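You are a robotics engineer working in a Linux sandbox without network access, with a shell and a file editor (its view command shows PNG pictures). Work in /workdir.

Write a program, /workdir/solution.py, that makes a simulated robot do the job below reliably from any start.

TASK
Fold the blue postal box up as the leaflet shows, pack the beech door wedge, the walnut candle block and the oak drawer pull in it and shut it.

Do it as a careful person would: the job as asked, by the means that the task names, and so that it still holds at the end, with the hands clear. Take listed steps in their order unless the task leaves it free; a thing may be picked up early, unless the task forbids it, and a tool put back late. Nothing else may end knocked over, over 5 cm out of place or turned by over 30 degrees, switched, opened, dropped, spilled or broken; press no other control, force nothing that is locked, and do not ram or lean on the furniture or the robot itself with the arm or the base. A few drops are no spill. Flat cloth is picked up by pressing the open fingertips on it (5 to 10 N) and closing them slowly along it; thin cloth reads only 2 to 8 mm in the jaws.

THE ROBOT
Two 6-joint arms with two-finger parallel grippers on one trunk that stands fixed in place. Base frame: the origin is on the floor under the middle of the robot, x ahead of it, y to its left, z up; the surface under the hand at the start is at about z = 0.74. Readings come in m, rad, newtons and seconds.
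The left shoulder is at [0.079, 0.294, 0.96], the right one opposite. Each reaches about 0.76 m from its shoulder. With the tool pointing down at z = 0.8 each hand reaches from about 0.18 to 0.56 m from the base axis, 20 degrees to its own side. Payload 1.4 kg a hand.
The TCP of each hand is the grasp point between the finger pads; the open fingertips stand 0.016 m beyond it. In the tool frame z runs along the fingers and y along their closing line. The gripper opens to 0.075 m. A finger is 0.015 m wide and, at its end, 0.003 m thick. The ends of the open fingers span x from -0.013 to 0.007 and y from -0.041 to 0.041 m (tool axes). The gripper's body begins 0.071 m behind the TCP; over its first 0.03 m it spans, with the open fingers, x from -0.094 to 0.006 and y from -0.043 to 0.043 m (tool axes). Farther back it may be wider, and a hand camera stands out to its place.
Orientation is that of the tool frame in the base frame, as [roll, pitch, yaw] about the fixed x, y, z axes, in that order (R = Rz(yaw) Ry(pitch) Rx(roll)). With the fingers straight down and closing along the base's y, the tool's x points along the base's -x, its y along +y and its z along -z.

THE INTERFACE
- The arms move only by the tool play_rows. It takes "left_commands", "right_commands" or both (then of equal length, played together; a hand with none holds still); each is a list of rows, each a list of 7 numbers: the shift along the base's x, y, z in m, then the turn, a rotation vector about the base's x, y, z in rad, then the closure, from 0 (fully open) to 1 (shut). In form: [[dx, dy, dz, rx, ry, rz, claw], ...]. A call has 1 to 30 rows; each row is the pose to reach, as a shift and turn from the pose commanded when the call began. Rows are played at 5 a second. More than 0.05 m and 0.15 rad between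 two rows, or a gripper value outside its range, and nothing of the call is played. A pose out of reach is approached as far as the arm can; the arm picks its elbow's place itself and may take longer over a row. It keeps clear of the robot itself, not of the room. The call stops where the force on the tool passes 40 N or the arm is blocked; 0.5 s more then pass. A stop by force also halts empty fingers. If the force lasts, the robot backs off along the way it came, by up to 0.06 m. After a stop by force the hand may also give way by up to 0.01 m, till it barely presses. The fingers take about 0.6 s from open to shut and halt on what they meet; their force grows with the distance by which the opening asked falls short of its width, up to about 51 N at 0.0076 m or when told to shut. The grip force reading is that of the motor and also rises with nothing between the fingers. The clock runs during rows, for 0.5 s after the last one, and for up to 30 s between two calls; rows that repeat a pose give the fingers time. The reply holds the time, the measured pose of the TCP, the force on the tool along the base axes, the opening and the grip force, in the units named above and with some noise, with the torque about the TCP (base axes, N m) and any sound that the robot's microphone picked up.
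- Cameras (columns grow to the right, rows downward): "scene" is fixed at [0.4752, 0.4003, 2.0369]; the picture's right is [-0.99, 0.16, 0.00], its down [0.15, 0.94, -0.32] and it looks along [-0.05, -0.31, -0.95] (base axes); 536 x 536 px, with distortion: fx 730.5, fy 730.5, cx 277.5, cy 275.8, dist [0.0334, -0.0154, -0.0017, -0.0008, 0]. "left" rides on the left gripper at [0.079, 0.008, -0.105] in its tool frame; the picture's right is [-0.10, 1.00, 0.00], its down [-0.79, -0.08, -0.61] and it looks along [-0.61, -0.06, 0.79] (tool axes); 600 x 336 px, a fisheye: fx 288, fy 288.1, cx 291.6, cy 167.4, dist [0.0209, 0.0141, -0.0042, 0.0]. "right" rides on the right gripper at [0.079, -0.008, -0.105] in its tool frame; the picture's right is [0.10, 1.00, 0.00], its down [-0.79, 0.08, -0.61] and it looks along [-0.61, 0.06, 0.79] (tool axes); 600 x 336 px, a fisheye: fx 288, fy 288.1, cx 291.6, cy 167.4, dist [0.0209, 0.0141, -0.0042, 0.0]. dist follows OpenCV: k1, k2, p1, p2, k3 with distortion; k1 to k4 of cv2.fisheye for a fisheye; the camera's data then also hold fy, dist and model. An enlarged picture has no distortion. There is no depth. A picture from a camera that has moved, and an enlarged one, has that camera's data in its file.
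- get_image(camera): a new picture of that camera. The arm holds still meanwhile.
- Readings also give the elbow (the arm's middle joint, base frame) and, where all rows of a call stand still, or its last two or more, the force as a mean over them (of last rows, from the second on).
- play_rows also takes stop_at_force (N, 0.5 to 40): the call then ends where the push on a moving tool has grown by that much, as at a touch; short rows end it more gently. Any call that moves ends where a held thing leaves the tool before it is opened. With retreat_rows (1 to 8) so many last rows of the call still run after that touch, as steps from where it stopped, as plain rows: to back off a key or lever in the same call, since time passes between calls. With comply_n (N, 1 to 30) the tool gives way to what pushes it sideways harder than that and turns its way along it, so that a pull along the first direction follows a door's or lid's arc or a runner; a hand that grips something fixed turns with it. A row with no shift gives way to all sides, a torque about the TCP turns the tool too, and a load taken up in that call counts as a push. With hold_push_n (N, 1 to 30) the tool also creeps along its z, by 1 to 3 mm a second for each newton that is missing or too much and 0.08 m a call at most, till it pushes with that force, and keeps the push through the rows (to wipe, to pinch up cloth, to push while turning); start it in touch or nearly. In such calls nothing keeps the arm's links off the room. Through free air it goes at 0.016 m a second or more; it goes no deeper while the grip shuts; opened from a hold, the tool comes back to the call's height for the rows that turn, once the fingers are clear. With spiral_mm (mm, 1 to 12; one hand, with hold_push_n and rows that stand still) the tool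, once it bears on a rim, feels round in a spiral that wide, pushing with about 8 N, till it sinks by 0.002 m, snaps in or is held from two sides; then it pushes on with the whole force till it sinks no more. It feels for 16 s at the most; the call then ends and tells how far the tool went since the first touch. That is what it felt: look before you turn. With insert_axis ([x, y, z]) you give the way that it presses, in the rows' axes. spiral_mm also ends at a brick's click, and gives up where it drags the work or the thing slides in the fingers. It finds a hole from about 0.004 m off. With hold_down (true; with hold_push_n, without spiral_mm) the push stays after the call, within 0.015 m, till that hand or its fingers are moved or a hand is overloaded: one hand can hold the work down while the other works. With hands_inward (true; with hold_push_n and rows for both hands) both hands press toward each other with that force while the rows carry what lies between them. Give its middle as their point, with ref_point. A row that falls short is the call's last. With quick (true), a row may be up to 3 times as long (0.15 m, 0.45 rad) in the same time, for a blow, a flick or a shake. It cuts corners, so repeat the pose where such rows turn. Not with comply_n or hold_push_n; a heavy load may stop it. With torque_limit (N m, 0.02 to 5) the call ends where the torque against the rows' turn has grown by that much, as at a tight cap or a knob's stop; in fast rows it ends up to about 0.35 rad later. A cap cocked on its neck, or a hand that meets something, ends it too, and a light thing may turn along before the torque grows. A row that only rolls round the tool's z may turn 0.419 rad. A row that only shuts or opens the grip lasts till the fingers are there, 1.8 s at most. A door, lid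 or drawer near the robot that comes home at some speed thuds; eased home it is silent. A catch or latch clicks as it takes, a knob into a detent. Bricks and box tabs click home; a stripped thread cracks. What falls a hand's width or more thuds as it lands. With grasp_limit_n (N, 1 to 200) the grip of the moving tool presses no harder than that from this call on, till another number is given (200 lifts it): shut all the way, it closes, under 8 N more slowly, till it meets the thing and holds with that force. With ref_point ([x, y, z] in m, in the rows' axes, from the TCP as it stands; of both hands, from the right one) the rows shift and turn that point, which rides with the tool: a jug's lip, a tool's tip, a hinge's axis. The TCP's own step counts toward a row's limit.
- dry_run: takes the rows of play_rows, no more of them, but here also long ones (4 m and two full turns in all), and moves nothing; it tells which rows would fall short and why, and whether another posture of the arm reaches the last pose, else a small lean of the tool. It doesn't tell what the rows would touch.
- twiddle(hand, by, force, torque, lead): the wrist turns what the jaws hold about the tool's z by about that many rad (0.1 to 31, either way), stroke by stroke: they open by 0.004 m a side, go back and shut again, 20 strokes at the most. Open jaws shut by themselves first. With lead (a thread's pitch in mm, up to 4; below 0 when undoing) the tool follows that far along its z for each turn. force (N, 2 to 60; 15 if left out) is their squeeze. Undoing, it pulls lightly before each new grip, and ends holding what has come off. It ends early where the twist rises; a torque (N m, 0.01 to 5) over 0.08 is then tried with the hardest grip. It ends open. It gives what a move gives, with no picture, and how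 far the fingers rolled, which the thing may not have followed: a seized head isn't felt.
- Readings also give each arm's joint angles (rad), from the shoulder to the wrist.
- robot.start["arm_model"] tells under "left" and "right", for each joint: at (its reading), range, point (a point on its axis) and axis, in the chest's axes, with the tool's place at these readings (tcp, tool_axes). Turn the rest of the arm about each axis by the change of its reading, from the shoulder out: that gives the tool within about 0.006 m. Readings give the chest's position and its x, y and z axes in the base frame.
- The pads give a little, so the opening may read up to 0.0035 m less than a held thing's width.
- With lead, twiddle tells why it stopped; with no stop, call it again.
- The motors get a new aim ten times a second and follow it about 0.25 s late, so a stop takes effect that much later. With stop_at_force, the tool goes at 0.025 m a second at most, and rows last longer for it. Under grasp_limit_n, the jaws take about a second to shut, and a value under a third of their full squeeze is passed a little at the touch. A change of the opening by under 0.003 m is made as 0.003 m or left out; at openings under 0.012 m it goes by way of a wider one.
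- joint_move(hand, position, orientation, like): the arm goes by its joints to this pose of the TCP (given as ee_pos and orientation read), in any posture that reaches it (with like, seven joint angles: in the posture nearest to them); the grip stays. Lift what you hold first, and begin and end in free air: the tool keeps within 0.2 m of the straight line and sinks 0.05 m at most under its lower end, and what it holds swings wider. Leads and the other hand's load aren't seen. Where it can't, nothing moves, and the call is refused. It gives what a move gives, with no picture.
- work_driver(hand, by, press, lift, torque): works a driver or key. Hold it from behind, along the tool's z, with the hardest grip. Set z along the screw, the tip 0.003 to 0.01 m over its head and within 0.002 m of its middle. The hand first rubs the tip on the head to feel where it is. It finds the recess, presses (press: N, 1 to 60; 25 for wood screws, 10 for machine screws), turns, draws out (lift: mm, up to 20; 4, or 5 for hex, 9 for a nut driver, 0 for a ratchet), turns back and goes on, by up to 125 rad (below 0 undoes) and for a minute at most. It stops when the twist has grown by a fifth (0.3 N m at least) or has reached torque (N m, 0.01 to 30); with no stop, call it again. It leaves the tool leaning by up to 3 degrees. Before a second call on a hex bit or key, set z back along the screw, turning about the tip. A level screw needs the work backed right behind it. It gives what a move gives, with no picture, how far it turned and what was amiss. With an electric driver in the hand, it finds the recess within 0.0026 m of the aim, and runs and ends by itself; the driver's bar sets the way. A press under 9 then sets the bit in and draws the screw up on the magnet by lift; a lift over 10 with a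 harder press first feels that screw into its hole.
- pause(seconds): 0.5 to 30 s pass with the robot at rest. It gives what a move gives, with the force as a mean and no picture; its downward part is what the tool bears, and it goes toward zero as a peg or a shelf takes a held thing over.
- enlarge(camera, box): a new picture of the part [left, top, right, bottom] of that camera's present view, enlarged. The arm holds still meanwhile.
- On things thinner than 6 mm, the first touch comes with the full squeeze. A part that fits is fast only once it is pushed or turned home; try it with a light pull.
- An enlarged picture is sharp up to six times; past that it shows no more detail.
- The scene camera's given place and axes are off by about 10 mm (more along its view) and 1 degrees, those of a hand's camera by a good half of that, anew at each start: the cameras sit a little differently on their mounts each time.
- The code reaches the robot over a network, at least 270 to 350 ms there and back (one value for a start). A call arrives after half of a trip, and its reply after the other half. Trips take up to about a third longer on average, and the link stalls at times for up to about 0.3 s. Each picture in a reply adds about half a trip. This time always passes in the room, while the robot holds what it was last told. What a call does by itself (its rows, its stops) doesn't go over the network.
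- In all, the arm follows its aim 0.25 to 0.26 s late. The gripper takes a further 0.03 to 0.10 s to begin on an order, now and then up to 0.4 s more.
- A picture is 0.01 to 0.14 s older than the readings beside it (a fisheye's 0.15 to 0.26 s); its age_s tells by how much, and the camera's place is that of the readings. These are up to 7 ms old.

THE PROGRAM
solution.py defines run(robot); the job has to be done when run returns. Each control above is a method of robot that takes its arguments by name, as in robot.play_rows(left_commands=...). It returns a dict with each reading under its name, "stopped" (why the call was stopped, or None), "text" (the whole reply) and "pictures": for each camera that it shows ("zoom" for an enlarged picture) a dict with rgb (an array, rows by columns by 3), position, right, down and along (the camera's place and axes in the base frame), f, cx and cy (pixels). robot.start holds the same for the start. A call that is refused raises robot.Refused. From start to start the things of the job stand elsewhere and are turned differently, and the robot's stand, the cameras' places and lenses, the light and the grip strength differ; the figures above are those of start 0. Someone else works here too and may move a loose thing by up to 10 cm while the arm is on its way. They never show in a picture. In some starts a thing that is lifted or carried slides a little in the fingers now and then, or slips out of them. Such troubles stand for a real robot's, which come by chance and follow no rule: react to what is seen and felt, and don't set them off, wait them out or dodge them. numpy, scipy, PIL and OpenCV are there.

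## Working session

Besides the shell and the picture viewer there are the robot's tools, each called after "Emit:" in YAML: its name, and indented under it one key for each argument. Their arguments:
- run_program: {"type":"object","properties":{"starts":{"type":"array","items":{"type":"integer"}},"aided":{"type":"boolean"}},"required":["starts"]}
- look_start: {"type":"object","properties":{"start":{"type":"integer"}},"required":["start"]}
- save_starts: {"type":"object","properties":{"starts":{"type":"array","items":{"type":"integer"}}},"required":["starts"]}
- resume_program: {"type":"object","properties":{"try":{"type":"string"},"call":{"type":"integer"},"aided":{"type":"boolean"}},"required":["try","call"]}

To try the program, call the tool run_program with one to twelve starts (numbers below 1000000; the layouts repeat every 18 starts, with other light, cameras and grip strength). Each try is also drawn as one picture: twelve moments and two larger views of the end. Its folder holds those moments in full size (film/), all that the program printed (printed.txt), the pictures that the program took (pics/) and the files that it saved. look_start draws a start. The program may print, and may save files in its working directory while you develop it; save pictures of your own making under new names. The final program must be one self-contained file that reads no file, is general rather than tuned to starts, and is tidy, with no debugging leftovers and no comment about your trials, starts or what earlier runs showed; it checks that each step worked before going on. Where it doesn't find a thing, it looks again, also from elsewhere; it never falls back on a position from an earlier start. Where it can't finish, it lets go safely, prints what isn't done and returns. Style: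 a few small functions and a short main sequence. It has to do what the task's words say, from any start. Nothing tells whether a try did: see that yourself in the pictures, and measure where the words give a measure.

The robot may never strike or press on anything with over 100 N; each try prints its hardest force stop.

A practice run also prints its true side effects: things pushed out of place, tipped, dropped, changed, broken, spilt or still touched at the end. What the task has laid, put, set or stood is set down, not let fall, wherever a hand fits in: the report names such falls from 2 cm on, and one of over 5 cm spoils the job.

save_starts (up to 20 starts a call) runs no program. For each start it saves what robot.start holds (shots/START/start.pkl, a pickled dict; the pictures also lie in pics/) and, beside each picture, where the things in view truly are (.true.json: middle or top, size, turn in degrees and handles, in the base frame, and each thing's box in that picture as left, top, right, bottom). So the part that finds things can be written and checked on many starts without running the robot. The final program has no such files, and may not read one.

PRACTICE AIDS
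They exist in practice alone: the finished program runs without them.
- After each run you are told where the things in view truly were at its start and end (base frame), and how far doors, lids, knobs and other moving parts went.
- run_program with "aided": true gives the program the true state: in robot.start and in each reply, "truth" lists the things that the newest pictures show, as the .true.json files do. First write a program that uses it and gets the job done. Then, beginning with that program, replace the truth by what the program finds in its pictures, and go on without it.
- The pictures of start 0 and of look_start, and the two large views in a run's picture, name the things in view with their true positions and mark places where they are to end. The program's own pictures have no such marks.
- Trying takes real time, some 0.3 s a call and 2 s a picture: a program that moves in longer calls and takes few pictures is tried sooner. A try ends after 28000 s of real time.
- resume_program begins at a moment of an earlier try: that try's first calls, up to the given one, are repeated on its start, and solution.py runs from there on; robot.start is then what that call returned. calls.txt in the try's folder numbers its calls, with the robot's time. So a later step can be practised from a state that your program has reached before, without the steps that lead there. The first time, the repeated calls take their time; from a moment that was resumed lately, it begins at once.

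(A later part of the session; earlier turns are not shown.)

```bash
cd /workdir; cat src/k_fold.py
```

```text
# ---------------------------------------------------------------- side walls, wings and flap

# For each kind of panel: how far it is bent (degrees), for how long (s), and at what angle it must rest at least.
FOLDS = {"side": (150, 12, 77), "ear": (158, 4, 77), "wing": (165, 5, 92), "flap": (100, 0.5, 42)}


def kind(name):
    return name.strip("+-").split()[-1]


def sprung(angle):
    """Where a crease comes to rest that was bent so far."""
    return 0.57 * (angle - rad(12))


def fold_each(bench, names, task_of, fold):
    """Folds panels till they stay up, always the one within the best reach first."""
    for _ in range(3 * len(names)):
        names = [name for name in names if bench.box.angles[name] < rad(FOLDS[kind(name)][2])]
        if not names:
            return
        tasks = [task_of(bench.box, name) for name in names]
        fold(bench, bench.plan(max(tasks, key=lambda task: bench.plan_at(bench.box.T, task).room)))
    raise Failed("a panel doesn't stay up")


class Nip:
    """The jaws stand across a crease: the inner finger pins the card, the outer one takes the panel up and over."""

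    def __init__(self, name, yaw, pitch, along):
        self.name, self.yaw, self.pitch, self.along = name, yaw, pitch, along

    def stroke(self, box, back, rolls, widths, press=0, lift=0, inward=0, height=0, squeeze=0, speed=0.05):
        """The inner finger stands so far back from the crease, and the hand rolls about its tip."""
        rolls, widths, press, lift, inward, height = np.broadcast_arrays(*map(np.atleast_1d, (rolls, widths, press, lift, inward, height)))
        none = np.zeros(len(rolls))
        R = leaning(self.yaw + none, np.pi + none, rolls) @ about(1, self.pitch)
        points = np.c_[none - back, none + self.along, CARD / 2 + height + corner_drop(R) + 0.002 * np.sin(rolls).clip(0)]
        pushes = np.c_[-inward, none, lift - press, none, -(press + lift) * widths / 2 * np.cos(rolls), none]
        return stroke(box.crease(self.name), R, points, widths, pushes, speed, -X)._replace(widths=widths - squeeze)


def nip_task(box, name):
    middle, aside = (0.225 * box.crease(name)[1, 1], 0.02) if kind(name) == "wing" else (0, 0.04)
    nips = [Nip(name, yaw, pitch, middle + along) for along in (0, aside, -aside) for yaw in (np.pi / 2, -np.pi / 2)
            for pitch in rad([0, 15, -15] if kind(name) == "side" else [0, 15, -15, 30, -30])]
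    return Task([Work([n.stroke(box, 0.025, 0, JAW, height=0.055), n.stroke(box, 0.025, rad([0, 30, 15]), [0.07, 0.06, 0.02], 28, 4, 4)],
                      None, None, n.pitch ** 2 / 25, n) for n in nips], [name])


def nip_over(bench, arm, nip, back, roll):
    """Shuts the jaws on a raised panel till it is bent as far as its kind needs, and keeps it so."""
    bend, dwell, _ = FOLDS[kind(nip.name)]
    bend = rad(bend)
    last = max(back * np.cos(roll) + depth(nip.name) * np.cos(bend - roll) + 0.0015, back * np.sin(bend) / np.sin(bend - roll))
    widths = np.linspace(arm.width, min(last, arm.width), 5)[1:]
    rolls = np.interp(widths, [back, back + 0.02], [roll, roll if roll > 0.5 else roll / 2])
    bench.do(arm, nip.stroke(bench.box, back, rolls, widths, 25, inward=3, speed=0.02), grasp_limit_n=15)
    bench.hands.wait(dwell)
    bench.box.angles[nip.name] = sprung(bend)


def nip_once(bench, arm, nip):
    """Bends a panel a stage further: first by friction at its edge, then from below."""
    box, r, rest = bench.box, depth(nip.name), bench.box.angles[nip.name]
    flat, tilt = rest < rad(4), rad(-2.5)
    back = min(JAW - r * np.cos(rest) - 0.005, r + 0.004)
    log("NIP", nip.name, round(np.degrees(rest)), 12, 2, "toward %.2f" % ((box.T @ box.crease(nip.name))[:2, 0] @ unit((arm.tip()[:3, 3] - arm.foot)[:2])), "far %.2f" % np.linalg.norm((arm.tip()[:3, 3] - arm.foot)[:2]), "pitch %.0f" % np.degrees(nip.pitch))
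    edge, roll = back + r * np.cos(rest), np.arctan2(0.013, back)
    bench.expect(nip.name, 2 * rest + rad(8), rest - rad(6), rad(112))
    bench.do(arm, chain(nip.stroke(box, back, tilt, JAW, height=[0.012, 0.005]),
                        nip.stroke(box, back, tilt, [JAW, edge, edge, edge], [3, 6, 14, 21], [-1, -3, -3, -3]),
                        nip.stroke(box, back, tilt, edge, 25, -3 * flat, np.linspace(0, 2, 4), squeeze=0.008)),
             grasp_limit_n=12 if flat else 10)
    if rest < rad(45):
        back = np.clip(arm.width + 0.001 - r * np.cos(rest), back - 0.008, back)
        rolls = np.linspace(0, 5.8 * r if flat else rad(30), 4)
        widths = back * np.cos(rolls) + r * np.cos(np.arcsin(np.minimum(np.sin(rest) + back / r * np.sin(rolls), 0.8)))
        bench.do(arm, nip.stroke(box, back, rolls, widths, 28, [2, 5, 4, 4], 2, squeeze=0.011, speed=0.03))
        roll = rolls[-1]
    if rest > rad(32):
        nip_over(bench, arm, nip, back, roll)
    widths = np.minimum(arm.width + np.array([0.005, 0.03, JAW, JAW]), JAW)
    bench.do(arm, chain(nip.stroke(box, back, roll * np.array([1, 1, 0.5, 0]), widths, [24, 15, 10, 2]),
                        nip.stroke(box, back, 0, JAW, height=[0.004, 0.025])))
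    bench.look(arm)


def nip_up(bench, plan):
    """Raises a panel with one hand, till it stays up."""
    arm, nip = plan.arm, plan.work.how
    bench.begin(plan)
    rests = [-1, -1, bench.box.angles[nip.name]]
    while rests[-3] + rad(3) < rests[-1] < rad(FOLDS[kind(nip.name)][2]):
        nip_once(bench, arm, nip)
        rests.append(bench.box.angles[nip.name])
    bench.hands.line(arm, [raised(arm.tip(arm.goal), 0.035)], grasp_limit_n=200)
    if rests[-1] < rad(FOLDS[kind(nip.name)][2]):
        raise Failed("a panel doesn't come up")


# ---------------------------------------------------------------- the ears

class Ear:
    """The jaws stand astride an ear and turn with it about its crease, from the angle first to the angle last."""

    def __init__(self, name, flip, lean, first, last):
        self.name, self.flip, self.lean, self.first, self.last = name, flip, lean, first, last
        self.cost = 0.012 * (last < rad(140)) + 0.01 * (rad(FOLDS["ear"][0]) - last) + 0.005 * np.linalg.norm(lean) + 0.008 * first

    def stroke(self, box, angles, width, height=0.032, slack=0):
        """With slack, the jaws allow for the side wall's leaning out."""
        side = "side" + self.name[-1]
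        frame = box.folded({side: np.pi / 2}).crease(self.name)
        out = arc(1, angles) @ frame[:3, :3].T
        yaw = azimuth(arc(self.flip, np.maximum(angles, self.first)) @ frame[:3, :3].T)
        width = width + 0.03 * np.sin(self.first - np.array(angles)).clip(0)
        points = frame[:3, 3] * [1, 1, 0] + (0.039 + 0.005 * self.flip) * out + np.multiply.outer(height + 0 * yaw, Z)
        points += np.multiply.outer(slack * 0.045 * np.cos(box.angles[side]), PANELS[side][2])
        return Stroke(pose(upright(yaw) @ about(1, -(heading(yaw) @ self.lean)), points), width + 0 * yaw, wrench(0 * points), 0.07)

    def entering(self, box, above):
        return self.stroke(box, [box.angles[self.name]] * 2, 0.044, np.array([above, 0.032]), np.array([1, 0.7]))


def ear_task(box, name):
    side, end = 1 if name[-1] == "+" else -1, 1 if name[0] == "b" else -1
    holds = presses([[u, v, CARD] for u, v in ((-0.03 * side, -0.04 * end), (0, -0.11 * end), (0.05, -0.17), (-0.05, -0.17),
                                               (0.06, 0.18), (-0.06, 0.18), (0.06, 0.27), (-0.06, 0.27))])
    start, until = box.angles[name], rad(FOLDS["ear"][0])
    ears = [Ear(name, flip, lean, first, last) for last in (until, rad(144), rad(110)) if last > min(1.75 * start + 0.3, until - 0.01)
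            for first in (0, rad(45)) for flip in (1, -1) for lean in (0 * X, 0.3 * X, -0.3 * X, 0.3 * Y, -0.3 * Y)
            if last < until or lean[1] * end <= 0]      # leant over the crease, a finger would push the side wall out
    return Task([Work([ear.entering(box, 0.075), ear.stroke(box, np.linspace(start, ear.last, 7), 0.004),
                       ear.stroke(box, sprung(ear.last), 0.02, 0.075)], holds, -10 * Z, ear.cost, ear) for ear in ears],
                [name], [{name: angle} for angle in rad([45, 90, 135])])


def fold_ear(bench, plan):
    arm, ear = plan.arm, plan.work.how
    bench.begin(plan)
    box, start, rest = bench.box, bench.box.angles[ear.name], sprung(ear.last)
    bench.do(arm, ear.entering(box, 0.05))
    bench.expect(ear.name, rest, start - rad(6), rad(112))
    bench.hands.grip(arm, ear.stroke(box, start, 0.0035).widths[0])
    bench.do(arm, ear.stroke(box, np.linspace(start, ear.last, 12), 0.0035))
    bench.hands.wait(FOLDS["ear"][1])
    bench.do(arm, chain(ear.stroke(box, np.linspace(ear.last, rest, 6), np.linspace(0.0035, 0.016, 6)), ear.stroke(box, rest, 0.02, 0.075)))
    bench.end(plan)


# ---------------------------------------------------------------- raising the front wall

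def behind_edge(front, bend, sink):
    """Where a fingertip stands behind the front wall's panels, so far under their far edge, in the frame of that wall's crease.

    The inner wall is turned by bend from the front wall."""
    slope = front + bend
    edge = arc(0.0508, front) + arc(0.0069, front + bend / 2) + arc(0.0491, slope) + arc(CARD / 2, slope - np.pi / 2)
    return edge - arc(sink, np.maximum(slope, np.pi / 2))


def bend_of(box):
    return box.angles["rim"] + box.angles["inner"]


def expect_front(bench, likely, most):
    """Tells the next look where the front wall may rest; its top may have been bent, too."""
    bench.box.angles["front"] = likely
    bench.guesses = [{"front": front, "rim": bend} for front in np.arange(0, most, rad(2.2)) for bend in rad(np.arange(0, 41, 4))]


class Pad:
    """The pad of the outer finger at the far edge of the front wall's panels, in the frame of that wall's crease."""
    r, lift, press, until = 0.1068, 2.6, 11, rad(70)

    def __init__(self, R, along):
        self.R, self.along = R, along * Y

    def stroke(self, box, points, pushes=(0, 0, 0), speed=0.06):
        return stroke(box.crease("front"), self.R, points + self.along + corner_drop(self.R) * Z, 0.04, pushes, speed, X)

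    def beside(self, *heights):
        return (self.r + 0.007) * X + np.outer(np.array(heights) - CARD / 2, Z)

    def lifting(self, box):
        """Lands beside the flat panels, presses on their edge and takes it up by friction."""
        up = rad([2, 10, 25, 45])
        pushes = arc(-self.press * np.array([1, 1, 0.7, 0.4]), 0.9 * up) + arc(self.lift * np.array([0.3, 0.8, 1, 1]), 0.9 * up + np.pi / 2)
        return [self.stroke(box, self.beside(0.015, 0.004, 0, 0), np.outer([0, 0, -3, -4], Z), 0.05),
                self.stroke(box, self.beside(0, 0, 0) - 0.007 * X, [[-4, 0, -3], [-8, 0, -3], [-self.press, 0, -2]], 0.02),
                self.stroke(box, arc(self.r - 0.003, up) - CARD / 2 * Z, pushes, 0.04), self.stroke(box, self.beside(0.04))]

    def entering(self, box):
        """Gets under the raised edge."""
        return [self.stroke(box, self.beside(0.03, 0.003, 0.001), speed=0.06),
                self.stroke(box, self.beside(0.001, 0.001) - 0.007 * X, np.outer([-2, -self.lift - 1], X), 0.03)]

    def behind(self, box, fronts):
        """Where the pad's end is with the wall pushed to these angles, and its top giving way a little."""
        return behind_edge(fronts, bend_of(box) + rad(16), np.interp(fronts, rad([0, 30]), [0.007, 0.011]))

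    def bending(self, box, fronts, offset=0):
        chords = fronts + bend_of(box) / 2 + rad(8)
        inward, onward = np.interp(chords, rad([10, 30, 55, 75]), [1.3, 1, 0.4, 0]), np.interp(chords, rad([35, 80]), [1.1, 0.7])
        return self.stroke(box, self.behind(box, fronts) + offset, self.lift * (arc(-inward, chords) + arc(onward, chords + np.pi / 2)))

    def leaving(self, box):
        back = self.behind(box, np.linspace(self.until - rad(10), rad(17), 5))
        return self.stroke(box, np.vstack([back, back[-1] * X + (self.r + 0.025) * Z]), speed=0.08)


def front_task(box):
    frame, works = box.crease("front"), []
    for along in (0, 0.018, -0.018):
        holds = presses(apply(frame, [[-back, along + aside, CARD / 2] for back in (0.085, 0.11) for aside in (0, 0.018, -0.018)]))
        for yaw in (np.pi / 2, -np.pi / 2):
            for pitch in rad([0, 15, -15, 30, -30]):
                pad = Pad(leaning(yaw, 0, rad(5)) @ about(1, pitch), along)
                strokes = [pad.stroke(box, pad.beside(0.05)), pad.lifting(box)[2], pad.bending(box, rad([50, 70])), pad.leaving(box)]
                works.append(Work(strokes, holds, 0.6 * pad.press * frame[:3, 0] - 20 * Z, abs(pitch) / 140, pad))
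    return Task(works, family("front"), [{"front": angle} for angle in rad([45, 60, 80])])


def break_front(bench, arm, pad):
    """Breaks the front wall's crease, so that a fingertip fits under the far edge."""
    for _ in range(5):
        if bench.box.angles["front"] + bend_of(bench.box) / 2 > rad(7):
            return
        expect_front(bench, rad(10), rad(24))
        for s in pad.lifting(bench.box):
            bench.do(arm, s, hold=20)
        bench.look(arm)
    raise Failed("the front wall doesn't come up")


def raise_front(bench):
    """Bends the front wall up till it stays well off the table."""
    if bench.box.angles["front"] > rad(25):
        return
    plan = bench.plan(front_task(bench.box))
    arm, pad = plan.arm, plan.work.how
    bench.begin(plan)
    break_front(bench, arm, pad)
    box, offset = bench.box, np.zeros(3)
    fronts = np.linspace(box.angles["front"] - rad(6), pad.until, 5)
    expect_front(bench, sprung(pad.until), rad(46))
    for s in pad.entering(box):
        bench.do(arm, s, hold=HOLD)
    for step in np.c_[fronts[:-1], fronts[1:]]:
        bench.do(arm, pad.bending(box, step, offset), hold=HOLD)
        offset += 0.5 * (pad.behind(box, step)[1] - bench.place(arm, "front", 1)) * [1, 0, 1]
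    bench.do(arm, pad.leaving(bench.box), hold=10)
    bench.end(plan)
    if bench.box.angles["front"] < rad(25):
        raise Failed("the front wall doesn't stay up")


# ---------------------------------------------------------------- rolling the inner wall over the ears

ROLLED = {name: rad(angle) for name, angle in (("front", 90), ("rim", 77), ("inner", 102), ("side+", 88), ("side-", 88),
                                               ("front ear+", 90), ("front ear-", 90))}


class Roller:
    """The inner finger raises the front wall and rolls its top over the ears, while the outer one backs the wall."""

    def __init__(self, R, anew):
        self.R, self.lean = R, rad(26) * anew       # anew: the top is bent over from an earlier try

    def stroke(self, box, points, widths, pushes=(0, 0, 0), speed=0.06, side=0 * X, lean=0.0):
        return stroke(box.crease("front"), about(1, lean) @ self.R, np.array(points) + corner_drop(self.R) * Z, widths, pushes, speed, side)

    def on_top(self, bends, front=np.pi / 2):
        """Where the inner finger is with the inner wall turned so far from the front wall."""
        sink = np.interp(bends, rad([115, 145]), [0.018, 0.012])
        return behind_edge(front, bends, sink) + np.outer(np.interp(bends, rad([60, 120]), [0.003, 0]), X)

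    def raising(self, box):
        """Comes down behind the wall and pushes it upright; over a bent top, the inner finger has to be lifted after that."""
        angles = np.linspace(box.angles["front"], np.pi / 2, 4)
        if self.lean:
            x = arc(0.0508, angles)[:, 0]
            points = np.c_[np.r_[x[0] + [0.016, 0.016], x[1:] + 0.002, 0.002, 0.002], np.zeros(7), [0.11] + [0.036] * 6]
            return self.stroke(box, points, [JAW] * 6 + [0.046], np.outer([0, 0, 2, 3, 4, 4, 4], -X), side=X, lean=self.lean * (np.arange(7) > 4))
        points = self.on_top(bend_of(box) + 0 * angles, angles)
        start = [[0.017, 0, 0.04], [0.017, 0, 0.002]] + np.maximum(arc(0.054, angles[0]) - points[0], 0) * X
        return self.stroke(box, np.vstack([points[0] + start, points]), 0.045, np.vstack([0 * X, 0 * X, arc(1.5, angles + np.pi / 2)]), side=-X)

    def rolling(self, box, bend, front, height, offset=0):
        """From the given height of the inner finger on; the outer one closes in only once it is below the wall's top."""
        lean = np.clip((height - 0.036) / 0.04, 0, self.lean)
        point = self.on_top(bend, front)
        push = arc(-np.interp(bend, rad([30, 70]), [7, 5]), bend) - np.interp(bend, rad([0, 50]), [3, 0]) * Z
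        width = (0.002 + 0.0508 * np.cos(front) - point[0, 0]) / np.cos(lean) if height - 0.04 * lean < 0.043 else 0.05
        return self.stroke(box, point + offset, width, np.minimum(push, [2, 0, 9]), side=-X, lean=lean)

    def pinching(self, box, heights, press=0):
        return self.stroke(box, np.outer(heights, Z) - 0.0035 * X, 0, -press * Z, 0.03)

    def leaving(self, box):
        return self.stroke(box, np.outer([0.01, 0.015, 0.02, 0.09], Z), [0.03, 0.05, 0.07, 0.07], speed=0.08)

    def pressing(self, box, along, force):
        top = np.array([-0.006, along, 0.054])
        return self.stroke(box, top + np.outer([0.012, 0, 0, 0, 0, 0.012], Z), 0.003, np.outer([0, 2, force, force, 0, 0], -Z))


def roll_task(box):
    holds = presses([[u, v, CARD] for v in (0.05, 0.11, 0.18, 0.26) for u in (0, 0.02, -0.02)])
    rollers = [Roller(upright(yaw) @ about(1, pitch), bend_of(box) > rad(60)) for yaw in (np.pi / 2, -np.pi / 2) for pitch in rad([0, 15, -15, 30, -30])]
    return Task([Work([roller.raising(box), *(roller.rolling(box, bend, np.pi / 2, 0.04) for bend in rad([90, 160])), roller.leaving(box)],
                      holds, np.array([0, -4.2, -HOLD]), abs(roller.R[2, 0]) / 140, roller) for roller in rollers],
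                family("front"), [{"front": a, "rim": b, "inner": b} for a, b in rad([[45, 0], [90, 0], [90, 25], [90, 50]])])


def roll_to(bench, arm, roller, front, until, offset):
    """Bends the top in steps, each from where the finger has got to, with the front wall at a given angle; gives the last stroke."""
    bends = rad(np.arange(181))
    for _ in range(12):
        place = bench.place(arm, "front", -1) * [1, 0, 1]
        bend = bends[np.linalg.norm(roller.on_top(bends, front) - place, axis=1).argmin()]
        log("   BEND", round(np.degrees(front)), round(np.degrees(bend)), "place", np.round(place * 1e3)[::2], "offset", np.round(offset * 1e3)[::2])
        if bend > until:
            return True
        aim = min(bend + rad(15 if rad(68) < bend < rad(115) else 25), until + rad(12))
        bench.do(arm, roller.rolling(bench.box, aim, front, place[2], offset), hold=HOLD)
        offset += 0.5 * (roller.on_top(aim, front)[0] - bench.place(arm, "front", -1)) * [1, 0, 1]
        offset.clip([-0.018, 0, -0.028], [0.025, 0, 0.01], offset)
    return False


def ease_wall(bench, arm, roller, offset):
    """Draws the front wall a little off the ears, as it would jam them and the side walls."""
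    start = bench.place(arm, "front", -1)[0]
    for _ in range(6):
        offset += 0.004 * X
        bench.do(arm, roller.rolling(bench.box, rad(80), np.pi / 2, 0.06, offset), hold=HOLD)
        if bench.place(arm, "front", -1)[0] > start + 0.004:
            break
    offset -= 0.004 * X


def roll_over(bench, arm, roller):
    """Turns the inner wall down over the ears and pinches it upright."""
    box, offset = bench.box, np.zeros(3)
    bench.do(arm, roller.raising(box), hold=HOLD)
    if not roller.lean and roll_to(bench, arm, roller, np.pi / 2, rad(68), offset):
        ease_wall(bench, arm, roller, offset)
    if roll_to(bench, arm, roller, rad(87), rad(142), offset):
        bench.hands.wait(2)
        bench.hands.grip(arm, 0)
        bench.do(arm, roller.pinching(box, [0.018] * 2), hold=10)
        bench.hands.grip(arm, 0, grasp_limit_n=9)       # held gently, the tabs drop into the mouths of their slots
        bench.do(arm, roller.pinching(box, [0.018, 0.007, 0.007], 5), hold=10)
        bench.hands.wait(2)
        bench.hands.grip(arm, 0.016, grasp_limit_n=200)
    bench.do(arm, roller.leaving(box), hold=10)
    bench.box = box.folded({name: ROLLED[name] for name in ("front", "rim", "inner")})
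    bench.guesses = [ROLLED] + [{"front": f, "rim": b, "inner": b} for f in rad(np.arange(36, 76, 3)) for b in rad(np.arange(0, 58, 3))]
    bench.look(arm)


def roll_front(bench):
    """Rolls the front wall's top over the ears, and presses on it till both tabs have clicked home."""
    plan = bench.plan(roll_task(bench.box))
    arm, roller = plan.arm, plan.work.how
    bench.begin(plan)
    if bench.box.angles["front"] < rad(80):
        roll_over(bench, arm, roller)
        bench.hands.clicks *= bench.box.angles["front"] > rad(80)
    for along, force in ((0, 16), (0.045, 24), (-0.045, 24), (0, 30)):
        if bench.hands.clicks < 2 and bench.box.angles["front"] > rad(80):
            bench.do(arm, roller.pressing(bench.box, along, force), hold=10)
    bench.end(plan)
    if bench.hands.clicks < 2 or bench.box.angles["front"] < rad(80):
        raise Failed("the inner wall's tabs don't click home")
```

```bash
cd /workdir; cat src/d_box.py src/l_pack.py src/n_main.py
```

```text
# ---------------------------------------------------------------- the box

def mirrored(half):
    return half + [(-u, v) for u, v in half[::-1]]


def box_panels():
    """Name: (parent, a point of the crease, outward direction, outline), flat, from the floor's middle.

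    u runs across the blank and v toward the lid; the figures are in mm."""
    panels = {
        "floor": (None, (0, 0), (0, 1), mirrored([(86.5, -81.5), (86.5, 81.5)])),
        "front": ("floor", (0, -81.5), (0, -1), mirrored([(88, -132.3), (88, -81.5)])),
        "rim": ("front", (0, -132.3), (0, -1), mirrored([(84, -139.2), (84, -132.3)])),
        "inner": ("rim", (0, -139.2), (0, -1), mirrored([(80.9, -188.3), (83.7, -139.2)])),
        "back": ("floor", (0, 81.5), (0, 1), mirrored([(86.4, 81.5), (86.4, 132.5)])),
        "lid": ("back", (0, 132.5), (0, 1), mirrored([(82.5, 132.5), (82.5, 285.3)])),
        "flap": ("lid", (0, 285.3), (0, 1), mirrored([(77, 285.3), (65.5, 327.5)]))}
    ear = [(89.8, 78.5), (135.6, 78.5), (135.6, 118), (125.9, 137.3), (89.8, 137.3)]
    wing = [(82, 138.4), (89.5, 139.7), (98.5, 145.6), (106.5, 154), (116, 168.6), (124.6, 185.6),
            (124.6, 261.7), (82, 278)]
    for s, tag in ((1, "+"), (-1, "-")):
        wall = [(86.5, -78.5), (137.4, -78.5), (137.4, 78.5), (86.5, 78.5)]
        panels["side" + tag] = ("floor", (86.5 * s, 0), (s, 0), [(u * s, v) for u, v in wall][::s])
        panels["wing" + tag] = ("lid", (82 * s, 0), (s, 0), [(u * s, v) for u, v in wing][::s])
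        for e, end in ((1, "back ear"), (-1, "front ear")):
            panels[end + tag] = ("side" + tag, (0, 78.5 * e), (0, e), [(u * s, v * e) for u, v in ear][::s * e])
    return {name: (parent, np.r_[np.array(at) / 1e3, CARD / 2], np.r_[out, 0.0], np.array(outline) / 1e3)
            for name, (parent, at, out, outline) in panels.items()}


PANELS = box_panels()


class Box:
    """Where the box stands and how far each crease is folded."""

    def __init__(self, T, angles=None):
        self.T, self.angles = T, dict.fromkeys(PANELS, 0.0) | (angles or {})

    def frame(self, name):
        """Takes points of the flat blank's panel to where they are now."""
        parent, at, out, _ = PANELS[name]
        if parent is None:
            return self.T
        R = turn(np.cross(out, Z) * self.angles[name])
        return self.frame(parent) @ pose(R, at - R @ at)

    def frames(self):
        return np.array([self.frame(name) for name in PANELS])

    def folded(self, angles):
        return Box(self.T, self.angles | angles)

    def crease(self, name):
        """The frame of a panel's crease in that of the box: x leads on into the unfolded panel, z to the inside."""
        parent, at, out, _ = PANELS[name]
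        return inv(self.T) @ self.frame(parent) @ pose(np.c_[out, np.cross(Z, out), Z], at)

    def corners(self, names=PANELS):
        """Of these panels, in the box's frame."""
        local = Box(np.eye(4), self.angles)
        return np.vstack([apply(local.frame(n), np.c_[PANELS[n][3], 0 * PANELS[n][3][:, 0]]) for n in names])

    def blocks(self, names=PANELS):
        """Blocks round those of these panels that don't lie on the table."""
        blocks = [(self.frame(n), np.r_[PANELS[n][3].min(0), 0], np.r_[PANELS[n][3].max(0), CARD]) for n in names]
        return [(T, low, high) for T, low, high in blocks if T[2, 2] < 0.99 or T[2, 3] > TABLE + 0.01]


def depth(name):
    """How far a panel reaches from its crease."""
    _, at, out, outline = PANELS[name]
    return ((outline - at[:2]) @ out[:2]).max()


def family(name):
    """A panel and all that hang on it."""
    return [name] + [n for child, panel in PANELS.items() if panel[0] == name for n in family(child)]


def edge_points(name, step=0.005):
    """Points round a flat panel, the outward direction at each, and whether the card is cut there."""
    outline, found = np.pad(PANELS[name][3], ((0, 0), (0, 1))), []
    creases = [panel[1:3] for other, panel in PANELS.items() if panel[0] and name in (other, panel[0])]
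    for a, b in zip(outline, np.roll(outline, -1, 0)):
        count, along = int((np.linalg.norm(b - a) - 0.001) / step), unit(b - a)
        cut = not any(abs((a - at) @ out) + abs((b - at) @ out) < 0.002 for at, out in creases)
        for p in (a + b) / 2 + np.outer(np.arange(count) - (count - 1) / 2, along * step):
            if not (p[1] < -0.188 and 0.028 < abs(p[0]) < 0.067):       # the tabs stand out here
                found.append(np.r_[p, np.cross(along, Z), cut])
    return np.array(found)


def bounds(name):
    """The half planes whose common part is a flat panel."""
    outline = PANELS[name][3]
    normals = unit(np.roll(outline, -1, 0) - outline)[:, ::-1] * [1, -1]
    return np.resize(np.c_[normals, (normals * outline).sum(1)], (8, 3))


NAMES = list(PANELS)
EDGES = np.vstack([edge_points(name) for name in NAMES])
OWNERS = np.concatenate([[k] * len(edge_points(name)) for k, name in enumerate(NAMES)])
BOUNDS = np.array([bounds(name) for name in NAMES])
MOVES = np.array([[name in family(crease) for crease in NAMES[1:]] for name in NAMES])


# ---------------------------------------------------------------- packing

GRIP_AT = {"beech": (-0.015, -0.032, 0.005), "walnut": (0, 0.012, -0.012), "oak": (0, 0.028, -0.028)}
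TOPS = {"beech": [(-0.03, 0, 0.026), (0, 0, 0.019), (0.03, 0, 0.011)], "walnut": [(0, 0, 0.025)],
        "oak": [(0, 0, 0.028), (0.028, 0, 0.028), (-0.028, 0, 0.028)]}
SLOTS = {"oak": (-0.051, -0.002), "beech": (0.044, -0.002), "walnut": (-0.006, 0.035)}      # in the box, or mirrored
ROOM = np.array([[-0.07, -0.062], [0.07, 0.074]])       # the part of the floor that the wings and the flap leave free
Carry = namedtuple("Carry", "room arm grip mirror slot")


def item_turns(name):
    return np.arange(0, 2 * np.pi, np.pi / 2 if name == "walnut" else np.pi)


def item_grips(name):
    """Poses of the fingertips in an item's frame, and what speaks against each."""
    grips, costs = [], []
    for yaw, along, pitch, roll in product(item_turns(name), GRIP_AT[name], rad(np.arange(-50, 51, 10)), rad([0, 10, -10])):
        R = about(2, yaw) @ about(0, roll) @ about(1, pitch) @ upright(0.0)
        at = along * (heading(yaw) if name == "walnut" else X) + R[:, 2] * [0.012, 0.012, 0]
        grips.append(pose(R, at + (0.004 + corner_drop(R) + 0.02 * abs(roll)) * Z))
        costs.append(0.006 * pitch ** 2 + 0.03 * abs(roll) + 0.1 * abs(along - GRIP_AT[name][0]))
    return np.array(grips), np.array(costs)


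def jaws_for(bench, name):
    """The opening with which the fingers go down beside an item: narrower in the box."""
    return min(SIZES[name][1] + (0.012 if in_box(bench, bench.items[name]) else 0.026), JAW)


def in_box(bench, T):
    return (np.abs(apply(inv(bench.box.T), T[:3, 3])[:2]) < 0.085).all()


def best_carry(bench, name, box):
    """The arm, the grip and the item's place in a box that leave the most room."""
    T, (grips, costs) = bench.items[name], item_grips(name)
    contents = [grown(item_block(other, box.T @ at), -0.006) for other, at in bench.packed.items()]
    things, panels, best = bench.things(name) + contents, box.blocks(), Carry(-1, None, None, None, None)
    for arm in bench.hands.arms:
        def room(poses, width):
            return elbow_room(arm, np.array(poses), width, 0 * Z, things, panels)[3].min(0)
        picking = np.minimum(room([raised(T @ grips, height) for height in (0, 0.05, 0.08)], jaws_for(bench, name)), 0.01)
        able = np.argsort(costs - picking)[:120]
        for mirror, yaw in product(bench.mirrors, item_turns(name)):
            slot = pose(about(2, yaw + np.pi / 2), [mirror * SLOTS[name][0], SLOTS[name][1], CARD])
            down = box.T @ slot @ grips[able]
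            score = np.minimum(picking[able], room([down, raised(down, 0.07)], SIZES[name][1] + 0.008)) - costs[able]
            if score.max() > best.room:
                best = Carry(score.max(), arm, grips[able[score.argmax()]], mirror, slot)
    return best


def refit(bench, name, arm=None):
    """Finds an item more exactly near its known place, also as a hand sees it; tells whether it is there."""
    T = bench.items[name]
    views = [bench.hand_view(arm)] if arm else []
    views.append(bench.scene_view(apply(T, 2 * item_corners(name))))
    T, matches = fit_item([past_walls(view, bench.box, T[:3, 3]) for view in views], name, place_of(T), [0.018, 0.018, 0.3])
    log("refit", name, (place_of(T) - place_of(bench.items[name])) * [1e3, 1e3, 57], np.round(matches, 2))
    if max(matches) > 0.45:
        bench.items[name] = raised(T, CARD * in_box(bench, T))
    return max(matches) > 0.45


def lies_in_box(bench, name, view):
    """Looks for an item all over the box's floor."""
    box = bench.box
    close = past_walls(closer(bench, view, apply(box.T, box.corners(["floor", "side+", "side-"]))), box, box.T[:3, 3])
    T, (match,) = fit_item([close], name, place_of(box.T), [0.078, 0.078, np.pi], bench.contents())
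    log("in box", name, match)
    if match > 0.55 and in_box(bench, T):
        bench.items[name] = raised(T, CARD)
    return name in bench.items


def lookouts(bench):
    """Views of the table, one after the other: the scene camera's, then those of the hands from above."""
    bench.stand_by()
    bench.look()
    yield bench.scene_view()
    for arm, yaw in product(bench.hands.arms, (np.pi, 0.0)):
        T = pose(leaning(yaw, np.pi, 0.4), [0.48, 0.5 * arm.foot[1], TABLE + 0.22])
        bench.travel({arm: T, bench.hands.other(arm): standby(bench.hands.other(arm))})
        yield bench.hand_view(arm)


def find_item(bench, name, arm):
    """Looks for an item where it was, and else in the box and over the whole table."""
    if name in bench.items and refit(bench, name, arm):
        return
    bench.items.pop(name, None)
    if not any(lies_in_box(bench, name, view) or spot(bench, name, view) for view in lookouts(bench)):
        raise Failed(f"the {name} piece isn't to be seen")


def still_there(bench, name, arm):
    """Whether a close look shows an item just about where it was thought to be."""
    before = bench.items[name]
    return refit(bench, name, arm) and np.abs(place_of(inv(before) @ bench.items[name]) * [1, 1, 0.05]).max() < 0.008


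def holds_item(arm):
    return arm.width > 0.012


def pick_up(bench, name, carry):
    """Takes an item from where a close look shows it; tells whether the hand has it."""
    hands, arm, before = bench.hands, carry.arm, bench.items[name]
    bench.travel({arm: raised(before @ carry.grip, 0.06), hands.other(arm): standby(hands.other(arm))}, {arm: jaws_for(bench, name)})
    if not still_there(bench, name, arm):
        return False
    T = bench.items[name] @ carry.grip
    hands.line(arm, [raised(T, 0.035), raised(T, 0.01), T], 0.07)
    hands.grip(arm, 0, grasp_limit_n=35)
    hands.line(arm, [raised(T, 0.08)], 0.1)
    log("  held", arm.width * 1e3)
    return holds_item(arm)


def set_down(bench, arm, T):
    """Lowers what the hand holds till it stands, and lets go."""
    hands = bench.hands
    hands.line(arm, [raised(T, 0.034)], 0.08)
    hands.settle(arm, raised(T, 0.034), 0.0015, 2)
    hands.line(arm, [raised(T, 0.004), raised(T, -0.004)], 0.05)
    hands.grip(arm, arm.width + 0.011, grasp_limit_n=200)
    hands.line(arm, [raised(T, 0.07)], 0.1)


def put_in(bench, name, carry):
    """Carries the item in the hand to its place in the box."""
    arm, came_from = carry.arm, bench.items.pop(name)
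    ends = np.outer([-1, 1], X) * (SIZES[name][0] / 2 - 0.015) + 0.014 * Z
    arm.load = np.c_[apply(inv(carry.grip), np.linspace(*ends, 4)), np.full(4, 0.02)]
    try:
        bench.travel({arm: raised(bench.box.T @ carry.slot @ carry.grip, 0.07)})
        bench.look(arm)
        if holds_item(arm):
            set_down(bench, arm, bench.box.T @ carry.slot @ carry.grip)
            bench.items[name], bench.mirrors = bench.box.T @ carry.slot, [carry.mirror]
    except Failed:
        bench.travel({arm: raised(came_from @ carry.grip, 0.08)})
        set_down(bench, arm, came_from @ carry.grip)
        raise
    finally:
        arm.load = Arm.load


def draw_near(bench, name):
    """Presses a fingertip on an item that lies too far off, and slides it nearer."""
    hands, T = bench.hands, bench.items[name]
    things, panels = bench.things(name), bench.box.blocks()
    shifts = np.array([far * heading(way) for far in (0.04, 0.08, 0.12, 0.16, 0.2) for way in rad(np.arange(90, 271, 15))])
    ways = apply(T, item_corners(name)) + np.multiply.outer(np.linspace(0, 1, 7), shifts)[:, :, None]
    clear = gaps((ways, 0), things + panels).min(-1)
    free = (clear >= np.minimum(clear[0], np.linspace(0, 0.03, 7)[:, None]) - 0.001).all(0) & (inside(bench.table, ways[-1]).min(-1) > 0)
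    far = np.min([np.linalg.norm((T[:3, 3] + shifts - arm.foot)[:, :2], axis=1) for arm in hands.arms], 0)
    shift = shifts[np.argmin(np.maximum(far, 0.48) + 0.1 * np.linalg.norm(shifts, axis=1) + ~free)]
    R = leaning(*rad(list(product(range(0, 360, 20), range(120, 241, 15), (20, 35, 45, 52, 58, 63)))).T)
    downs = pose(R[:, None], apply(T, TOPS[name]) + corner_drop(R)[:, None, None] * Z).reshape(-1, 4, 4)
    rooms = np.array([elbow_room(arm, np.stack([raised(downs, 0.04), downs, pose(p=shift) @ downs]), 0, -5 * Z, things, panels)[3].min(0)
                      for arm in hands.arms])
    side, best = np.unravel_index((np.minimum(rooms, 0.01) - 0.005 * downs[:, 2, 2] - 0.002 * bench.rng.random(rooms.shape)).argmax(), rooms.shape)
    log("draw", name, shift, rooms[side, best], np.round(downs[best, :3, 2], 2))
    if rooms[side, best] < -0.006:
        raise Failed(f"the {name} piece is out of reach")
    arm, down = hands.arms[side], downs[best]
    bench.travel({arm: raised(down, 0.04), hands.other(arm): standby(hands.other(arm))}, {arm: 0})
    if still_there(bench, name, arm):
        down = bench.items[name] @ inv(T) @ down
        hands.line(arm, [raised(down, 0.006), down, down, down], 0.06, push=np.outer([0, -1, -4, -5], Z))
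        hands.line(arm, [down, pose(p=shift) @ down], 0.06, push=2 * unit(shift) - 5 * Z)
        hands.line(arm, [arm.tip(), raised(arm.tip(), 0.06)], 0.1)
        bench.items[name] = pose(p=shift) @ bench.items[name]


def make_reachable(bench, name, room):
    """Slides the box to where a hand can take an item to it, or else draws the item nearer."""
    places, costs, stops = bench.places()
    for k in np.argsort(costs + 0.004 * bench.rng.random(len(costs)))[:200:8]:
        if best_carry(bench, name, Box(places[k], bench.box.angles)).room > max(room + 0.003, -0.002):
            return slide(bench, stops[k])
    draw_near(bench, name)


def pack(name, bench):
    """Puts an item in the box; if it slips on the way or comes to lie badly, it is taken anew."""
    arm = None
    for _ in range(8):
        find_item(bench, name, arm)
        T = inv(bench.box.T) @ bench.items[name]
        corners = apply(T, item_corners(name))[:, :2]
        if (corners > ROOM[0]).all() and (corners < ROOM[1]).all():
            bench.packed[name] = T
            del bench.items[name]
            return
        carry = best_carry(bench, name, bench.box)
        log("carry", name, carry.room, carry.arm.side, carry.mirror, np.round(carry.grip[:3, 3] * 1e3), np.round(carry.grip[:3, 2], 2))
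        arm = carry.arm
        if carry.room < -0.005:
            make_reachable(bench, name, carry.room)
        elif pick_up(bench, name, carry):
            put_in(bench, name, carry)
    raise Failed(f"the {name} piece doesn't get into the box")


# ---------------------------------------------------------------- the job

STEPS = [("finding the things", calibrate),
         ("folding the side walls up", lambda bench: fold_each(bench, ["side+", "side-"], nip_task, nip_up)),
         ("folding the ears in", lambda bench: fold_each(bench, [name for name in NAMES if kind(name) == "ear"], ear_task, fold_ear)),
         ("folding the front wall up", raise_front),
         ("rolling the inner wall in", roll_front),
         ("folding the wings and the flap up", lambda bench: fold_each(bench, ["wing+", "wing-", "flap"], nip_task, nip_up)),
         ("folding the back wall up", raise_back),
         ("packing the drawer pull", partial(pack, "oak")),
         ("packing the door wedge", partial(pack, "beech")),
         ("packing the candle block", partial(pack, "walnut")),
         ("shutting the lid", shut_lid)]


def attempt(bench, step, tries=4):
    """Does a step; where it goes wrong, lets go, looks again and starts it over. Tells whether it got done."""
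    for k in range(tries):
        bench.whim = 0.012 if k else 0.001
        try:
            if k:
                bench.let_go()
            if k and step is not calibrate:
                bench.look()
            step(bench)
            return True
        except (Failed, bench.hands.robot.Refused) as trouble:
            print(trouble)
    return False


def run(robot):
    bench = Bench(robot)
    left = list(dropwhile(lambda step: attempt(bench, step[1]), STEPS))
    with suppress(Failed, robot.Refused):
        bench.let_go()
    print("Not done: " + ", ".join(what for what, _ in left) if left else "The box is folded, packed and shut.")
```

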